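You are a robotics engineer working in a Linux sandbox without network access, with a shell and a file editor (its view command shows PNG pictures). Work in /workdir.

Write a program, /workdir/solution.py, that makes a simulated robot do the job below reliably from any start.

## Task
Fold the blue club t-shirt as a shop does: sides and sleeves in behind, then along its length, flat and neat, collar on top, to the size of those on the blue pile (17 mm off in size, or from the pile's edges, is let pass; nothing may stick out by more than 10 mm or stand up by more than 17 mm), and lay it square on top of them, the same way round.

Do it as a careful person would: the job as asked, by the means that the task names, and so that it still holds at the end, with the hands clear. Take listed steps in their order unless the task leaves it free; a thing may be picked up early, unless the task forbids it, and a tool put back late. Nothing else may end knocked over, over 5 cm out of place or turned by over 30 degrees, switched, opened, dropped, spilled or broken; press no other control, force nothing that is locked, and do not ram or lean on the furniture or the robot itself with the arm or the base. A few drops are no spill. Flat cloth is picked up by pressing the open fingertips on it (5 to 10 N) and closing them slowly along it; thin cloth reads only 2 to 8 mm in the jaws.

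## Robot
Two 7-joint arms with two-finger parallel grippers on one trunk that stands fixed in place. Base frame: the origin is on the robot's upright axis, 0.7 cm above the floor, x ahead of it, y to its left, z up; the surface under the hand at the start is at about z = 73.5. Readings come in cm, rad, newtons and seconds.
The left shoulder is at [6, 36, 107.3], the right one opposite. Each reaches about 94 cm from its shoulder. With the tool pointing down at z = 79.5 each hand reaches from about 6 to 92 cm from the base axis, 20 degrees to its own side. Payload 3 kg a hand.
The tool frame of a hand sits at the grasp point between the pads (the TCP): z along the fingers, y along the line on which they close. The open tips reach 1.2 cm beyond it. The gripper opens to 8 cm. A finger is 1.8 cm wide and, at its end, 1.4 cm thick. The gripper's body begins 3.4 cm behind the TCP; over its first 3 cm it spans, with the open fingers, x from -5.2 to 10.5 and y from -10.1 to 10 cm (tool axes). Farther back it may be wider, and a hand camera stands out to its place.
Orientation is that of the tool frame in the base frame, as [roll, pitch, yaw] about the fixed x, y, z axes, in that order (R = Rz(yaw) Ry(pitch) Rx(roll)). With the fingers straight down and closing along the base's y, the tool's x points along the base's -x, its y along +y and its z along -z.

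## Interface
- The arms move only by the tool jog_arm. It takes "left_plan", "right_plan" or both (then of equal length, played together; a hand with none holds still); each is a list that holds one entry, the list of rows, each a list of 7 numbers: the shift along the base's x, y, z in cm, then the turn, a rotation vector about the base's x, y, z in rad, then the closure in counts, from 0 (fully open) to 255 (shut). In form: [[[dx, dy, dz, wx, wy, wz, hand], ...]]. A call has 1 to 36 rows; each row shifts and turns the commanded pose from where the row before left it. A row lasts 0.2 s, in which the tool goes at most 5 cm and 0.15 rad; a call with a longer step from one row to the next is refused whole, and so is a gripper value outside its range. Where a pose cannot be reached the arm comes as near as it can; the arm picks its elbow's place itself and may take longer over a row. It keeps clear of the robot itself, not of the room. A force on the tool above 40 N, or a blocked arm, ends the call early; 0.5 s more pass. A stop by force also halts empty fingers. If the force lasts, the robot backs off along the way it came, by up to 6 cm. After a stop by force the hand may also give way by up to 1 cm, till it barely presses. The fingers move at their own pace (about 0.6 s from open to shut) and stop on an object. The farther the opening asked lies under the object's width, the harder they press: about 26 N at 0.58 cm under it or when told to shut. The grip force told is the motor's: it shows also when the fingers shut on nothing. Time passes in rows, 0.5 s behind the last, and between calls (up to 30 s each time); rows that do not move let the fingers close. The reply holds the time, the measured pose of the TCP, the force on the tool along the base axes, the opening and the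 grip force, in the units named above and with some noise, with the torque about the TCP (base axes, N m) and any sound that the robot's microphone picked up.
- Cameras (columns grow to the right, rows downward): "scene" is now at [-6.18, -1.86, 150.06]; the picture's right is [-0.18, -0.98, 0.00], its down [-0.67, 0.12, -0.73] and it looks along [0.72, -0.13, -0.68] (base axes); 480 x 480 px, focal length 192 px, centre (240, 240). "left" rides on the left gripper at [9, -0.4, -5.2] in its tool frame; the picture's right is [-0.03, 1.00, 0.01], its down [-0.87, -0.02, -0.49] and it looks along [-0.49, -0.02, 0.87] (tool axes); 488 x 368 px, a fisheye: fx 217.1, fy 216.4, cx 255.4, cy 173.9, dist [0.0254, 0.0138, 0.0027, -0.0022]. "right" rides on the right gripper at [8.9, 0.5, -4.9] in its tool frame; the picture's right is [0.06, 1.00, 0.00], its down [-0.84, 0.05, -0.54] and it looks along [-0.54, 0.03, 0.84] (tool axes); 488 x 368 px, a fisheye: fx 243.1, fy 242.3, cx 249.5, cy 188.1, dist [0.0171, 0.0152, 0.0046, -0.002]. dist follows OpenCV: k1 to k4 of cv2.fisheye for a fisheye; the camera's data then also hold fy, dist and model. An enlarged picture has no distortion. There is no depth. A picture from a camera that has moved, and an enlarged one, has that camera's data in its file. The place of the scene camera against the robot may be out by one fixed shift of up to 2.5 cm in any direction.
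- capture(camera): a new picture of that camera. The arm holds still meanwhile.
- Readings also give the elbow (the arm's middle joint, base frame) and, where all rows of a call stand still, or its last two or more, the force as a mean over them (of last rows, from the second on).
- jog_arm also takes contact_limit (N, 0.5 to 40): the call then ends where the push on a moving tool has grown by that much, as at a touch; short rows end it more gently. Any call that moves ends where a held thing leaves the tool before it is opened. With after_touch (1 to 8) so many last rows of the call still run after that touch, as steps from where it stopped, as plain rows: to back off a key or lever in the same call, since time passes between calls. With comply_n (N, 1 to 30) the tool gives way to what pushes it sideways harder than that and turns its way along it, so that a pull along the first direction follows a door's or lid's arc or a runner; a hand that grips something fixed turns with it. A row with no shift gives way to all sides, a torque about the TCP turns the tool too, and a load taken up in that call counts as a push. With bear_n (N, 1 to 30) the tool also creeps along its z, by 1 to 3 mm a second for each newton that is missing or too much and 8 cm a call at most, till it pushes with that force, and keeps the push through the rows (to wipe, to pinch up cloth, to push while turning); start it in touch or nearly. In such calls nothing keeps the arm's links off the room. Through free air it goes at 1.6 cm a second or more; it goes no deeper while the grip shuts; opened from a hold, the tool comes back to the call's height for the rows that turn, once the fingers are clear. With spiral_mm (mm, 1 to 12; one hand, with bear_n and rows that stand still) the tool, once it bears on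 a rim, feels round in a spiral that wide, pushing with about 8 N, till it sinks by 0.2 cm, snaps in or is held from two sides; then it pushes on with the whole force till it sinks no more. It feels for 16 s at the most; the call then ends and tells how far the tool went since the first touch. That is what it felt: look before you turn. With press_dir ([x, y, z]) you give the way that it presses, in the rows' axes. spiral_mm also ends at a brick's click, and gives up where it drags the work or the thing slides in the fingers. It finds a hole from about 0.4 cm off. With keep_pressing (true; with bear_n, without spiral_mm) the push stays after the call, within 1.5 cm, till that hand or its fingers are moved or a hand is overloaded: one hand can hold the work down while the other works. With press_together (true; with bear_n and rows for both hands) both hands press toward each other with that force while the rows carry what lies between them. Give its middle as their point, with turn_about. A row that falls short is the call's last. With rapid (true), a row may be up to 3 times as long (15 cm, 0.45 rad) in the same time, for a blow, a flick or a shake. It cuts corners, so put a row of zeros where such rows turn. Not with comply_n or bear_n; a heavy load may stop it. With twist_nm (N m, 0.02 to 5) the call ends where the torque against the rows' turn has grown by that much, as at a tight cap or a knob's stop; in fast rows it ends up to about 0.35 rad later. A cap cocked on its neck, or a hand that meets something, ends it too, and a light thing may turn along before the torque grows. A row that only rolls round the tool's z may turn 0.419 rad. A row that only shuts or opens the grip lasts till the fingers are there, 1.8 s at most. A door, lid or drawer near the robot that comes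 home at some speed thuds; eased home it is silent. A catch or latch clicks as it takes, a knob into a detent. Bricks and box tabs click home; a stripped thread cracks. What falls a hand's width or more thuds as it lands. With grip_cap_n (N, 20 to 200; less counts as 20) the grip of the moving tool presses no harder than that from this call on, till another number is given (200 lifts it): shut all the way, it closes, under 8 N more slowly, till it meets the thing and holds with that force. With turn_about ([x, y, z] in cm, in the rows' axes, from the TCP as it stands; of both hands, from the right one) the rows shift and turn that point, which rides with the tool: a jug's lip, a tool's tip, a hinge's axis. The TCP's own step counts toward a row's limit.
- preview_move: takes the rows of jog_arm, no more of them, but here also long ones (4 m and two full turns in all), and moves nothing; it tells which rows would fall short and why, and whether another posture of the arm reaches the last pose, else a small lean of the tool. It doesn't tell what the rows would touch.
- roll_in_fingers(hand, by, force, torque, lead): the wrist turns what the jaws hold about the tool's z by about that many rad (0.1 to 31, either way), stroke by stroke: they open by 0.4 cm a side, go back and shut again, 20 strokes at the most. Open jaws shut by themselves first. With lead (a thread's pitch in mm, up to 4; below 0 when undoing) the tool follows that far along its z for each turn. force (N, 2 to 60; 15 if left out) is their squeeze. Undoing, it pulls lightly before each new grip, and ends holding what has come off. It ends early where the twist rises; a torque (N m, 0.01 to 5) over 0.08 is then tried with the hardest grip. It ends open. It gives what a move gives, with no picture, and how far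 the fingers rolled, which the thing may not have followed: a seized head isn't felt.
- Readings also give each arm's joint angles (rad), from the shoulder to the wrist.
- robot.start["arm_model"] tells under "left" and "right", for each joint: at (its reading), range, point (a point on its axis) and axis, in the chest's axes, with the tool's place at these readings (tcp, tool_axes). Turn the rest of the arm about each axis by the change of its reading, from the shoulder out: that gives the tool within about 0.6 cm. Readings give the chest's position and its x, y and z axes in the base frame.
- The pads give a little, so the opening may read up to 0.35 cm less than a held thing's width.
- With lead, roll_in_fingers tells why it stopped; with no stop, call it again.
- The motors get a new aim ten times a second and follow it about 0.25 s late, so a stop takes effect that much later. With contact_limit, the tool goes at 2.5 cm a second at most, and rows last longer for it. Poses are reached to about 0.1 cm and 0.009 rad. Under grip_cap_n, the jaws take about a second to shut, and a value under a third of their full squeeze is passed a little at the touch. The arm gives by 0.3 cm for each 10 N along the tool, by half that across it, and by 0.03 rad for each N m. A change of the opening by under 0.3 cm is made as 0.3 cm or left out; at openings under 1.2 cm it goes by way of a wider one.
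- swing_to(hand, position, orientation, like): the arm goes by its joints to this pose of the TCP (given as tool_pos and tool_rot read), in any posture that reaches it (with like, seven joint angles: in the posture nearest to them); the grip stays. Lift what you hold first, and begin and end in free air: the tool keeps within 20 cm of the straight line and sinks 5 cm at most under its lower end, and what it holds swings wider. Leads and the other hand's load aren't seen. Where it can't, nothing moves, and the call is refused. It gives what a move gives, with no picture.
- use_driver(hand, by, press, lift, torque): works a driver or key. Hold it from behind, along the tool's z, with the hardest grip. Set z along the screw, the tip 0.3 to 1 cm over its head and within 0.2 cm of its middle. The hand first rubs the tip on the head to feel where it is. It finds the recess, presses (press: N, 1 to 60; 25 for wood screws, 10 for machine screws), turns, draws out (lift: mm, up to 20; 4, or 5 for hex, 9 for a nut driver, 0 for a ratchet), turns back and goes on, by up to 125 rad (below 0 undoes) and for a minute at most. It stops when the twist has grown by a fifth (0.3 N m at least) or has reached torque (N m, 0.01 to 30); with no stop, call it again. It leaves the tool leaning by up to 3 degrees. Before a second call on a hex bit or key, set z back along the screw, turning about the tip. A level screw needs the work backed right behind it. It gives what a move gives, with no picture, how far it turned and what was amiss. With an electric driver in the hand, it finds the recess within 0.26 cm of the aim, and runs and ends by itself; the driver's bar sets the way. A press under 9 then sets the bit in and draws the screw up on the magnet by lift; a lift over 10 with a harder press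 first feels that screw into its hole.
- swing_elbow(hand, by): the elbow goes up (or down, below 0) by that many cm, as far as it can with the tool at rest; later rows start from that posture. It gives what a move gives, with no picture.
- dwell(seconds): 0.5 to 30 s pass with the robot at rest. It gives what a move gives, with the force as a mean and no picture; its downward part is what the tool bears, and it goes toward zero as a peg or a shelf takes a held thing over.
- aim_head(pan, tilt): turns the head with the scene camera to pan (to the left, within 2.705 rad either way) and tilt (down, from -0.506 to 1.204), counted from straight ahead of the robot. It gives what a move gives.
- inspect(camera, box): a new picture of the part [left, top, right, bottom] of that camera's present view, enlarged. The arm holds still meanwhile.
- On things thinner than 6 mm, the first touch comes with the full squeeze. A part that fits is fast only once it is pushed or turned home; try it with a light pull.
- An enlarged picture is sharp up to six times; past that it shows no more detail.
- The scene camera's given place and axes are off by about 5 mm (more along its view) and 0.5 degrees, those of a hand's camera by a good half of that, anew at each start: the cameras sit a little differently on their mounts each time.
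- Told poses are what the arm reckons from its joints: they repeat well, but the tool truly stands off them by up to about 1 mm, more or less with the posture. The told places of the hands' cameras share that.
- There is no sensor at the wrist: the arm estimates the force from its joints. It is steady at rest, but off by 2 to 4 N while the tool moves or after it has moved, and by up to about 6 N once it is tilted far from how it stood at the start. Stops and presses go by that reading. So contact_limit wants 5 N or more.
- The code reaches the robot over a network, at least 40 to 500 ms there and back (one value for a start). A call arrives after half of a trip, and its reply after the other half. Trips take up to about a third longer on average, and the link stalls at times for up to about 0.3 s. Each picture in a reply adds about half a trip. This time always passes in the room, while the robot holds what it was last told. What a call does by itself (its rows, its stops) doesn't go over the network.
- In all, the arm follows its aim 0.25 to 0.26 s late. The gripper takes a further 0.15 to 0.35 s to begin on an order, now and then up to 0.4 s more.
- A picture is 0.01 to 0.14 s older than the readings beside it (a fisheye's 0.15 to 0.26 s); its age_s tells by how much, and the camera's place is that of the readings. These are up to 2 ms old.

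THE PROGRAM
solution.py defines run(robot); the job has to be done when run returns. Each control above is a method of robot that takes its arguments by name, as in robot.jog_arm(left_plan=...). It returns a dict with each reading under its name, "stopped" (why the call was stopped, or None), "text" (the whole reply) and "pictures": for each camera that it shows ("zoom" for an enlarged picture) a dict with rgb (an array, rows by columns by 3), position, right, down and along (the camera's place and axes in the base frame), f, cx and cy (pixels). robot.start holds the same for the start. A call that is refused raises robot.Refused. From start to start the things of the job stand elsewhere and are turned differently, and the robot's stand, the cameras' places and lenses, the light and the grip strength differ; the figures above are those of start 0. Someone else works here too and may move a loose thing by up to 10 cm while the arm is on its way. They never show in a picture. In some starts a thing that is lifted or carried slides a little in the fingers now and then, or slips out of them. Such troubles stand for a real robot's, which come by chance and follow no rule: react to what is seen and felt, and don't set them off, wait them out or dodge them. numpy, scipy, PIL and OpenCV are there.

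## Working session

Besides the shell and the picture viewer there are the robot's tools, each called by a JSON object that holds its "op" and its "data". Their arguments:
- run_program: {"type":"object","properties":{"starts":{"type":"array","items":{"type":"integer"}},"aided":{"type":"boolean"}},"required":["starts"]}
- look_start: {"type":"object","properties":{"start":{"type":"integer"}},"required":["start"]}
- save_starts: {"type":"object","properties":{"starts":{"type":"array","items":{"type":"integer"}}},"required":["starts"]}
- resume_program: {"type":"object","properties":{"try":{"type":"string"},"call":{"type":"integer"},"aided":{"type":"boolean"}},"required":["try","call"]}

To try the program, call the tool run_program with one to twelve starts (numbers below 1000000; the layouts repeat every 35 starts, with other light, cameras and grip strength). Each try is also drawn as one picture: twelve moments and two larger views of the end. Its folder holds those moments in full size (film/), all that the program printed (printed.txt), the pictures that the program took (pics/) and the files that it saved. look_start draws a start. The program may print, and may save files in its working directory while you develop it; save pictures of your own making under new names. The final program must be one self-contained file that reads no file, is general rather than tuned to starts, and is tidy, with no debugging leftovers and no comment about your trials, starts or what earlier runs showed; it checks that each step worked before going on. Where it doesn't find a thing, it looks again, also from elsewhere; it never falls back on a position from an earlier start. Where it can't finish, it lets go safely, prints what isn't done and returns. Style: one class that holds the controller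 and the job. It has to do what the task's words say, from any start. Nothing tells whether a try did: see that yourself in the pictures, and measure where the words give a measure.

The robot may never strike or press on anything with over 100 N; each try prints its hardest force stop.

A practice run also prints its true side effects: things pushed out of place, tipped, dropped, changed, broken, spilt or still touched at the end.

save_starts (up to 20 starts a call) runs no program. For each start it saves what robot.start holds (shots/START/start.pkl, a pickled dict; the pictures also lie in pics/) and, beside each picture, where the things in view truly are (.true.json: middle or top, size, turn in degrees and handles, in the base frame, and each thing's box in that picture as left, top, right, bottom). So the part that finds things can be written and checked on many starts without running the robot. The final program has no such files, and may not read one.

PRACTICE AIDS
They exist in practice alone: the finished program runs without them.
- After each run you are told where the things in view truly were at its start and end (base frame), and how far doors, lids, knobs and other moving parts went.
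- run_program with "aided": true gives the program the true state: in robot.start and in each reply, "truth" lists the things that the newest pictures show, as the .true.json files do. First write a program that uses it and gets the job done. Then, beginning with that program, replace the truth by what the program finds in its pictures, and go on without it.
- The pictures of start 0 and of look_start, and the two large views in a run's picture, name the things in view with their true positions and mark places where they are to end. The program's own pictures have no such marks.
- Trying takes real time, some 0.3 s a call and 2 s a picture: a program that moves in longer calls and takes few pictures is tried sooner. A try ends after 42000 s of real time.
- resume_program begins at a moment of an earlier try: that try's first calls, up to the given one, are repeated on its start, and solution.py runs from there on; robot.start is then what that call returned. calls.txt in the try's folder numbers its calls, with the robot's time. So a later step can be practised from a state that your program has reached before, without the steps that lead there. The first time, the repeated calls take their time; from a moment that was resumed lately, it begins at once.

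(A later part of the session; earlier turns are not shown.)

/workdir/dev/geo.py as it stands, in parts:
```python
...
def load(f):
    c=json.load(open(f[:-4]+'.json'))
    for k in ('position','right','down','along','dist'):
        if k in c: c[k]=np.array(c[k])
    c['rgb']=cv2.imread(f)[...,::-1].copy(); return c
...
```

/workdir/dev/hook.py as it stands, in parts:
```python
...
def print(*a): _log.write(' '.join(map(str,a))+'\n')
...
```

View /tmp/m.png

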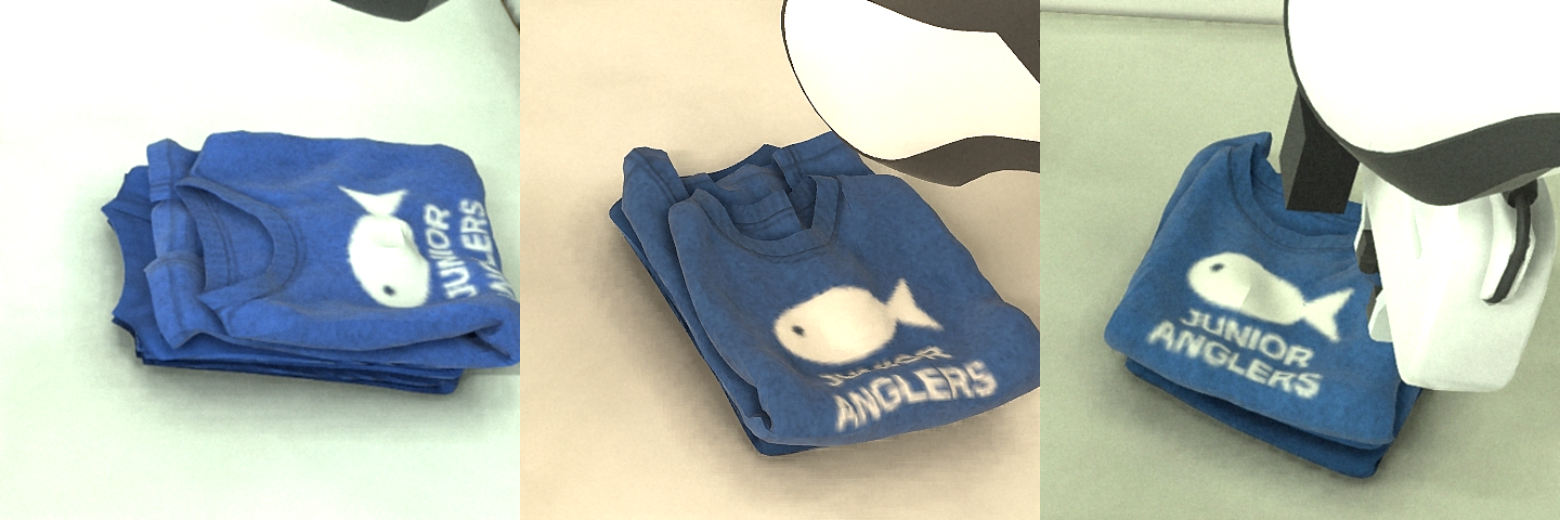

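```bash
cd /workdir && cat dev/elb.py; awk 'NR%4==1' runs/021_start3/arm.txt | cut -c1-230 | head -34; python3 - <<'E'
import pickle
s=pickle.load(open('shots/0/start.pkl','rb')); print(s['arm_model']['left']['range'], s['arm_model']['right']['range'])
E
```

```text
import sys,re,numpy as np
sys.path.insert(0,'dev'); from main import *
for fn in sys.argv[1:]:
    out=[]
    for l in open(fn):
        g=[np.array(x.split(),float) for x in re.findall(r'\[([^\]]*)\]',l)]; w=l.split(); s=w[0]+('s' if w[1]=='swing' else '')
        for h,(p,e,q) in zip(HANDS,(g[:3],g[3:])):
            wr=p[:2]-20.7*p[4:]-SHOULDER[h][:2]; s+=' %d/%d'%((e[:2]-SHOULDER[h][:2])@left_of(unit(wr)),np.degrees(p[3]-bearing(wr)))
        out.append(s+' w'+w[4])
    print(fn,' | '.join(out))
2 jog_a t2.9 wall 99 [47.  23.1 33.   0.  -0.2 -0. ] e[  7.  35. 140.] q[ 0.2 -0.2  0.1  2.3  0.1  1.3  0.2] | [ 47.  -23.   33.    0.   -0.2  -0. ] e[  7. -35. 140.] q[ 0.2 -0.2  0.   2.3  0.1  1.3  0.2]
9 jog_a t22.5 wall 15 [42.  48.  29.9 -1.6  0.   0. ] e[ -4.  44. 137.] q[ 0.3 -0.6 -0.6  2.6 -0.4  1.1 -1.6] | [ 41.  -27.7  35.9   2.7   0.4  -0.2] e[ -8. -47. 135.] q[ 0.6 -0.8 -0.2  2.7 -0.5  1.  -2. ]
16 swing t33.5 wall 32 [39.6 46.2 30.  -1.5 -0.  -0. ] e[ -6.  37. 138.] q[-0.  -0.6 -0.2  2.7 -0.2  1.1 -1.7] | [48.6  9.6 41.   3.3  0.4  0.1] e[ 12. -29. 139.] q[ 0.9  0.   0.   1.9 -0.3  0.9 -2.3]
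23 jog_a t45.9 wall 39 [39.6 46.2 30.  -1.5 -0.  -0. ] e[ -6.  37. 138.] q[-0.  -0.6 -0.2  2.7 -0.2  1.1 -1.7] | [57.9 -6.1  2.1  2.4  0.   0. ] e[ 27. -21. 128.] q[ 0.6  0.6 -0.1  2.   0.1  0.5 -2. ]
27 jog_a t57.2 wall 27 [50.4 20.6 24.  -1.5  0.   0. ] e[ 10.  34. 140.] q[ 0.2 -0.1  0.1  2.4  0.   0.8 -1.2] | [ 51.5 -19.4  22.    1.6   0.    0. ] e[ 12. -34. 139.] q[ 0.6 -0.1 -0.3  2.4 -0.   0.8 -1.2]
32 jog_a t75.1 wall 39 [66.9 30.   3.8 -1.5  0.  -0. ] e[ 31.  34. 128.] q[ 0.1  0.6  0.   2.   0.   0.5 -1.5] | [68.3 -7.8  4.   1.6 -0.  -0. ] e[ 30. -21. 123.] q[ 0.6  0.8 -0.2  1.6  0.2  0.7 -1.3]
37 jog_a t92.2 wall 35 [43.6 28.4 14.   0.3  0.  -0. ] e[ 10.  33. 140.] q[-0.2 -0.1  0.5  2.8  0.1  0.5  0.4] | [52.  -7.3 14.   0.3  0.  -0. ] e[ 18. -26. 136.] q[ 0.8  0.3 -0.3  2.2  0.1  0.6  0.2]
42 jog_a t100.2 wall 41 [44.  19.6  1.4  0.3  0.   0. ] e[ 25.  34. 134.] q[-0.   0.4  0.3  2.6 -0.6  0.2  1.2] | [52.  -4.3  1.4  0.3  0.   0. ] e[ 24. -20. 129.] q[ 0.8  0.6 -0.2  2.1  0.2  0.4  0.1]
46 jog_a t115.2 wall 35 [37.4 22.8 10.6  0.  -0.  -0. ] e[  9.  31. 139.] q[-0.2 -0.1  0.7  2.9  0.3  0.4  0.2] | [38.  -2.6 10.7  0.  -0.   0. ] e[ 14. -26. 137.] q[ 1.1  0.2 -0.3  2.5  0.1  0.5  0.7]
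53 jog_a t133.6 wall 40 [73.6 22.4  1.7 -2.8  0.   0. ] e[ 35.  31. 122.] q[ 0.1  0.9  0.1  1.6 -0.1  0.7 -2.6] | [72.4 -3.6  1.7  2.8 -0.  -0. ] e[ 33. -20. 117.] q[ 0.6  1.  -0.2  1.3  0.2  0.8 -2.4]
57 jog_a t141.4 wall 39 [73.5 22.4  9.6 -2.8  0.  -0. ] e[ 32.  32. 126.] q[ 0.1  0.7  0.1  1.6 -0.1  0.8 -2.6] | [72.4 -3.6  9.7  2.8 -0.  -0. ] e[ 31. -21. 121.] q[ 0.6  0.9 -0.2  1.3  0.2  0.9 -2.4]
62 jog_a t154.2 wall 39 [73.6 22.1 10.8 -2.8  0.  -0. ] e[ 32.  32. 127.] q[ 0.1  0.7  0.1  1.6 -0.1  0.8 -2.6] | [71.9 -3.8 10.8  2.8 -0.   0. ] e[ 31. -21. 123.] q[ 0.6  0.8 -0.2  1.4  0.2  0.9 -2.4]
67 jog_a t165.3 wall 26 [42.3 23.3 43.1 -2.8 -0.   0. ] e[ -4.  36. 138.] q[ 0.1 -0.6  0.2  2.3  0.1  1.4 -2.5] | [43.  -2.6 43.2  2.8 -0.   0. ] e[  8. -35. 140.] q[ 0.8 -0.2 -0.1  2.  -0.   1.3 -2.1]
71 jog_a t181.0 wall 33 [39.6 46.3 30.  -1.5 -0.  -0. ] e[ -5.  34. 138.] q[-0.2 -0.6 -0.1  2.7 -0.   1.  -1.8] | [50.5  9.7 41.   3.3  0.4  0.1] e[ 13. -28. 138.] q[ 0.9  0.1 -0.1  1.9 -0.3  0.9 -2.3]
77 jog_a t198.5 wall 49 [67.1 27.3  1.5 -3.1  0.  -0. ] e[ 32.  33. 126.] q[ 0.1  0.7  0.1  1.9 -0.1  0.5 -2.9] | [36.6 22.4  1.4  0.   0.  -0. ] e[ 19. -11. 124.] q[ 1.1  0.8  0.   1.7 -0.   0.6  1.1]
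81 jog_a t211.7 wall 38 [39.6 46.2 30.  -1.5  0.  -0. ] e[ -5.  33. 138.] q[-0.3 -0.6 -0.   2.7  0.   1.  -1.8] | [49.4 18.8 41.   3.4  0.4  0.1] e[ 15. -23. 136.] q[ 0.9  0.3  0.1  1.6 -0.3  1.  -2.3]
87 jog_a t225.9 wall 39 [36.5  6.3  1.5 -0.   0.   0. ] e[ 26.  30. 132.] q[ 0.1  0.5  0.5  2.5 -0.9  0.3  1.4] | [66.1 -2.4  1.4  3.1  0.   0. ] e[ 31. -21. 122.] q[ 0.5  0.9 -0.   1.6  0.   0.7 -2.6]
91 jog_a t235.3 wall 31 [39.6 46.3 30.  -1.5  0.   0. ] e[ -5.  33. 138.] q[-0.3 -0.6 -0.   2.7 -0.   1.  -1.8] | [49.6  8.2 41.   3.3  0.4  0.1] e[ 12. -29. 139.] q[ 0.7  0.   0.2  1.9 -0.3  0.9 -2.3]
97 jog_a t248.6 wall 35 [35.7 -4.3  1.5  0.   0.  -0. ] e[ 28.  26. 129.] q[ 0.2  0.6  0.6  2.3 -0.8  0.4  1.5] | [ 66.  -12.6   1.4   3.2  -0.   -0. ] e[ 32. -26. 125.] q[ 0.4  0.8 -0.   1.8  0.   0.6 -2.8]
101 jog_a t262.9 wall 46 [35.4  6.3 10.9  0.   0.  -0.3] e[ 21.  40. 136.] q[-0.8  0.4  1.3  2.8 -0.7  0.2  1.2] | [65.5 14.7 10.8  3.2  0.1 -0.2] e[ 29. -14. 115.] q[ 0.8  1.1 -0.1  0.9 -0.2  1.2 -2.3]
106 jog_a t277.5 wall 29 [64.3 31.8 13.8 -3.1 -0.   0. ] e[ 26.  49. 130.] q[-0.9  0.7  1.   2.  -0.7  0.9 -2.5] | [36.  -8.  14.1  0.1  0.  -0. ] e[ 10. -31. 139.] q[ 0.5 -0.1  0.2  2.7  0.   0.5  0.7]
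111 jog_a t287.9 wall 48 [64.2 31.8  1.4 -3.1  0.  -0. ] e[ 31.  50. 124.] q[-0.7  0.9  0.8  2.  -0.9  0.7 -2.4] | [35.  23.2  1.4  0.1  0.  -0. ] e[ 21. -12. 124.] q[ 1.   0.8  0.2  1.7 -0.2  0.6  1.2]
115 jog_a t297.6 wall 30 [64.9 29.  14.  -3.1 -0.   0. ] e[ 27.  48. 130.] q[-0.8  0.6  1.   2.  -0.7  0.9 -2.5] | [36.  -8.  14.   0.1 -0.   0. ] e[ 10. -31. 139.] q[ 0.3 -0.1  0.5  2.7  0.1  0.5  0.6]
120 jog_a t310.7 wall 33 [33.8 16.9 11.3 -1.5  0.  -0.3] e[ 14.  45. 138.] q[-1.6  0.4  1.8  3.  -0.5  0.2 -0.8] | [34.5  2.4 11.3  1.6 -0.   0.3] e[ 16. -27. 137.] q[ 0.4  0.2  0.6  2.6  0.5  0.2 -1.2]
125 jog_a t322.1 wall 35 [76.3 19.   3.5 -1.5 -0.2 -0.3] e[ 38.  41. 112.] q[-0.3  1.3  0.8  1.1 -0.5  1.2 -1.2] | [77.3  4.5  3.7  1.6  0.   0.4] e[ 36. -25. 110.] q[ 0.3  1.2  0.4  0.9  0.1  0.8 -1.3]
129 jog_a t330.8 wall 24 [39.6 46.3 30.  -1.5  0.   0. ] e[  2.  19. 135.] q[-1.  -0.8  0.7  2.7  0.5  1.2 -2.3] | [ 44.1 -27.6  28.    2.7   0.4  -0.2] e[ -4. -38. 138.] q[ 0.2 -0.6  0.1  2.8 -0.4  0.6 -2.1]
136 jog_a t345.0 wall 43 [39.5 46.  30.  -1.5  0.   0. ] e[ -5.  32. 138.] q[-0.3 -0.6  0.   2.7  0.   1.  -1.9] | [58.9 10.7  2.6  1.6  0.2  0. ] e[ 28. -17. 122.] q[ 0.7  0.8  0.1  1.7 -0.3  0.5 -0.6]
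140 jog_a t361.1 wall 28 [39.5 46.  30.  -1.5  0.   0. ] e[ -4.  32. 138.] q[-0.3 -0.6  0.   2.7  0.   1.  -1.9] | [ 40.1 -33.7   5.8  -1.3   0.3   0.1] e[ 19. -32. 137.] q[ 0.3  0.2 -0.   2.7  2.2  0.  -0.7]
144 jog_a t369.9 wall 28 [39.5 45.9 30.  -1.5  0.   0. ] e[ -4.  32. 138.] q[-0.3 -0.6  0.   2.7  0.   1.  -1.9] | [ 47.1 -31.5  15.3   0.3   0.   -0. ] e[ 11. -32. 139.] q[-0.7 -0.1  0.8  2.7  0.2  0.6 -0.3]
148 jog_a t385.9 wall 31 [39.5 46.2 30.  -1.5  0.   0. ] e[ -4.  32. 138.] q[-0.3 -0.6  0.   2.7  0.   1.  -1.9] | [ 44.3 -27.5  30.    2.7   0.4  -0.2] e[ -7. -31. 137.] q[-0.1 -0.7  0.5  2.8  0.   0.6 -2.4]
[[-2.86234, 2.86234], [-1.72788, 1.72788], [-2.86234, 2.86234], [0.10472, 3.03687], [-2.86234, 2.86234], [-0.57596, 3.12414], [-3.64774, 2.07694]] [[-2.86234, 2.86234], [-1.72788, 1.72788], [-2.86234, 2.86234], [0.10472, 3.03687], [-2.86234, 2.86234], [-0.57596, 3.12414], [-3.64774, 2.07694]]
```

```bash
cd /workdir && cat dev/tab.py | head -40; python3 dev/tab.py 2>&1 | cut -c1-150 | head -40; head -5 runs/021_start2/log.txt | cut -c1-250
```

```text
import sys,pickle; sys.path.insert(0,'/workdir/dev')
from geo import *; from mont import mont
K=3; X0,Y0=0,-90
G=np.stack(np.meshgrid(X0+np.arange(135*K)/K,Y0+np.arange(190*K)/K),-1)
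def plan(cam,im,z):
    uv=project(cam,np.dstack([G,np.full(G.shape[:2],z)])).astype(np.float32)
    return cv2.remap(im,uv[...,0],uv[...,1],cv2.INTER_LINEAR)
def blueness(rgb):
    f=cv2.GaussianBlur(rgb.astype(np.float32),(0,0),0.7)+4
    s=np.log(f[...,2]/f[...,0]); return s-np.median(s)
def line(P,angles):
    best=(0,0,0)
    for a in angles:
        d=P@[np.cos(a),np.sin(a)]; b=np.arange(-20,120,.5); h=np.convolve(np.histogram(d,b)[0],np.ones(4),'same'); i=h.argmax()
        if h[i]>best[0]: best=(h[i],a,b[i])
    return best
ims=[]
for s in range(35):
    st=pickle.load(open(f'shots/{s}/start.pkl','rb')); cam=st['pictures']['scene']; T,pl=truth(s); sh=T['blue club t-shirt']; zt=sh['own_corners'][0][2]-.1
    B=plan(cam,blueness(cam['rgb']),zt); P=G[B<-0.3]; c=np.array(sh['centre'][:2])
    n,a,d=line(P[(P[:,0]<c[0]+5)&(np.abs(P[:,1]-c[1])<50)],np.radians(np.arange(-25,25,.5)))
    e=np.array([np.cos(a),np.sin(a)]); nn=np.array([-e[1],e[0]])
    Q=P[(P@e>d+3)&(P@e<d+65)&(P@nn>c@nn)]; n2,_,m=line(Q,[a+np.pi/2])
    pc=np.array(max(pl,key=lambda p:p['top_z'])['centre'][:2]) if pl else np.zeros(2)
    print(s,'yaw %.0f near %.0f (x at y=10: %.0f) n%d mat %.0f n%d | pile a %.0f b %.0f (mat-b %.0f) xy %s | heap a %.0f b %.0f'%(np.degrees(a),d,(d-10*e[1])/e[0],n,m,n2,pc@e-d,pc@nn,m-pc@nn,pc.round(),c@e-d,c@nn))
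    im=plan(cam,cam['rgb'],zt)[...,::-1].copy(); px=lambda p:tuple(((p-[X0,Y0])*K).astype(int))
    C=[e*d+nn*m,e*(d+70)+nn*m,e*(d+70)+nn*(m-100),e*d+nn*(m-100)]
    for i in range(4): cv2.line(im,px(C[i]),px(C[i-1]),(0,0,255),1)
    ims.append(np.ascontiguousarray(im.transpose(1,0,2)[::-1,::-1]))
mont([ims[i] for i in (0,2,3,5,8,11,12,18,25,29,30,32)],cols=4,size=400)
0 yaw -2 near 42 (x at y=10: 43) n1739 mat 41 n564 | pile a 25 b -34 (mat-b 75) xy [ 67. -35.] | heap a 22 b -2
1 yaw -9 near 34 (x at y=10: 36) n1317 mat 48 n429 | pile a 20 b -32 (mat-b 80) xy [ 48. -40.] | heap a 30 b 4
2 yaw 12 near 46 (x at y=10: 45) n1787 mat 17 n962 | pile a -46 b 0 (mat-b 17) xy [0. 0.] | heap a 25 b -23
3 yaw 3 near 26 (x at y=10: 25) n607 mat 39 n485 | pile a 22 b -33 (mat-b 72) xy [ 49. -30.] | heap a 22 b -2
4 yaw 6 near 26 (x at y=10: 25) n1008 mat 35 n681 | pile a 30 b -34 (mat-b 69) xy [ 59. -28.] | heap a 28 b -1
5 yaw -4 near 46 (x at y=10: 47) n1564 mat 47 n330 | pile a 24 b -30 (mat-b 77) xy [ 69. -35.] | heap a 21 b 5
6 yaw -6 near 32 (x at y=10: 33) n1704 mat 47 n894 | pile a 36 b -24 (mat-b 71) xy [ 65. -31.] | heap a 30 b 11
7 yaw -14 near 34 (x at y=10: 38) n1188 mat 46 n682 | pile a 24 b -31 (mat-b 78) xy [ 49. -44.] | heap a 26 b 1
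8 yaw -2 near 43 (x at y=10: 43) n1728 mat 40 n904 | pile a 25 b -33 (mat-b 72) xy [ 67. -36.] | heap a 24 b 4
9 yaw -6 near 34 (x at y=10: 35) n1715 mat 46 n936 | pile a 23 b -24 (mat-b 69) xy [ 54. -30.] | heap a 19 b 12
10 yaw 14 near 38 (x at y=10: 37) n1427 mat 16 n549 | pile a 19 b -57 (mat-b 73) xy [ 68. -42.] | heap a 23 b -22
11 yaw 4 near 30 (x at y=10: 29) n1184 mat 23 n815 | pile a 23 b -53 (mat-b 76) xy [ 56. -48.] | heap a 24 b -21
12 yaw 4 near 25 (x at y=10: 24) n1407 mat 36 n949 | pile a 18 b -36 (mat-b 72) xy [ 46. -32.] | heap a 30 b -7
13 yaw -7 near 34 (x at y=10: 35) n674 mat 76 n164 | pile a 30 b -35 (mat-b 111) xy [ 59. -43.] | heap a 25 b 14
14 yaw 4 near 30 (x at y=10: 30) n1054 mat 44 n518 | pile a 30 b -32 (mat-b 76) xy [ 62. -28.] | heap a 32 b 2
15 yaw 0 near 32 (x at y=10: 32) n1766 mat 42 n1066 | pile a 37 b -32 (mat-b 73) xy [ 69. -32.] | heap a 25 b -2
16 yaw 6 near 30 (x at y=10: 29) n1243 mat 36 n736 | pile a 28 b -41 (mat-b 76) xy [ 62. -35.] | heap a 27 b -6
17 yaw 12 near 33 (x at y=10: 32) n820 mat 50 n210 | pile a 26 b -34 (mat-b 84) xy [ 65. -20.] | heap a 21 b 14
18 yaw -8 near 30 (x at y=10: 32) n1089 mat 40 n491 | pile a 31 b -36 (mat-b 76) xy [ 56. -44.] | heap a 28 b 1
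19 yaw -6 near 24 (x at y=10: 26) n729 mat 38 n380 | pile a 32 b -37 (mat-b 74) xy [ 53. -42.] | heap a 26 b 4
20 yaw -4 near 29 (x at y=10: 30) n1059 mat 44 n668 | pile a 28 b -36 (mat-b 80) xy [ 54. -39.] | heap a 21 b -0
21 yaw 10 near 40 (x at y=10: 38) n1752 mat 24 n758 | pile a 20 b -48 (mat-b 71) xy [ 67. -37.] | heap a 25 b -18
22 yaw 11 near 28 (x at y=10: 27) n871 mat 46 n551 | pile a 22 b -36 (mat-b 82) xy [ 56. -26.] | heap a 22 b 13
23 yaw -6 near 28 (x at y=10: 29) n1349 mat 40 n716 | pile a 22 b -26 (mat-b 67) xy [ 46. -31.] | heap a 23 b 7
24 yaw -6 near 36 (x at y=10: 37) n1040 mat 46 n203 | pile a 27 b -32 (mat-b 78) xy [ 59. -39.] | heap a 24 b 15
25 yaw -2 near 45 (x at y=10: 45) n1802 mat 45 n644 | pile a 28 b -31 (mat-b 76) xy [ 72. -35.] | heap a 23 b 3
26 yaw -14 near 34 (x at y=10: 37) n1138 mat 40 n689 | pile a 21 b -32 (mat-b 73) xy [ 46. -44.] | heap a 24 b -3
27 yaw 11 near 32 (x at y=10: 31) n1224 mat 38 n785 | pile a 32 b -32 (mat-b 70) xy [ 69. -19.] | heap a 24 b 4
28 yaw 5 near 36 (x at y=10: 35) n1116 mat 37 n541 | pile a 30 b -34 (mat-b 71) xy [ 69. -28.] | heap a 24 b 1
29 yaw -10 near 34 (x at y=10: 36) n1505 mat 45 n787 | pile a 32 b -25 (mat-b 70) xy [ 61. -35.] | heap a 29 b 1
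30 yaw -4 near 46 (x at y=10: 47) n1482 mat 39 n512 | pile a 27 b -35 (mat-b 74) xy [ 71. -40.] | heap a 25 b -3
31 yaw -14 near 44 (x at y=10: 48) n1815 mat 45 n482 | pile a 24 b -29 (mat-b 74) xy [ 60. -45.] | heap a 26 b 12
32 yaw 2 near 24 (x at y=10: 23) n485 mat 72 n140 | pile a 35 b -28 (mat-b 100) xy [ 60. -26.] | heap a 22 b 13
33 yaw 8 near 30 (x at y=10: 28) n1280 mat 32 n891 | pile a 17 b -48 (mat-b 80) xy [ 53. -41.] | heap a 28 b -2
34 yaw 14 near 44 (x at y=10: 42) n1575 mat 25 n492 | pile a 19 b -51 (mat-b 76) xy [ 73. -34.] | heap a 28 b -11
survey n0 t0 real0
      > 7 jog_arm stopped in row 30 (left hand): the force on the tool changed by as much as was asked; the commanded pose now lies on the row's line, as far along as the tool got
    table 73.28 yaw 12.2 near 46.5 mat 16.0 wall -92.0 origin [49.9 -3.9] pile c[ 83.8 -38.5] a-16.1 L21.7 W17.9 h4.26 e[ 82.6 -37.3] ea-16.1
    look 18 c[74.  -7.2] a14.0 L18.7 W21.9 area 360 flat/sl 0 0 0 open 0.24 top 7.2
    fit 0.45 axis 111 crease 0 hem 0 sleeves 0
```

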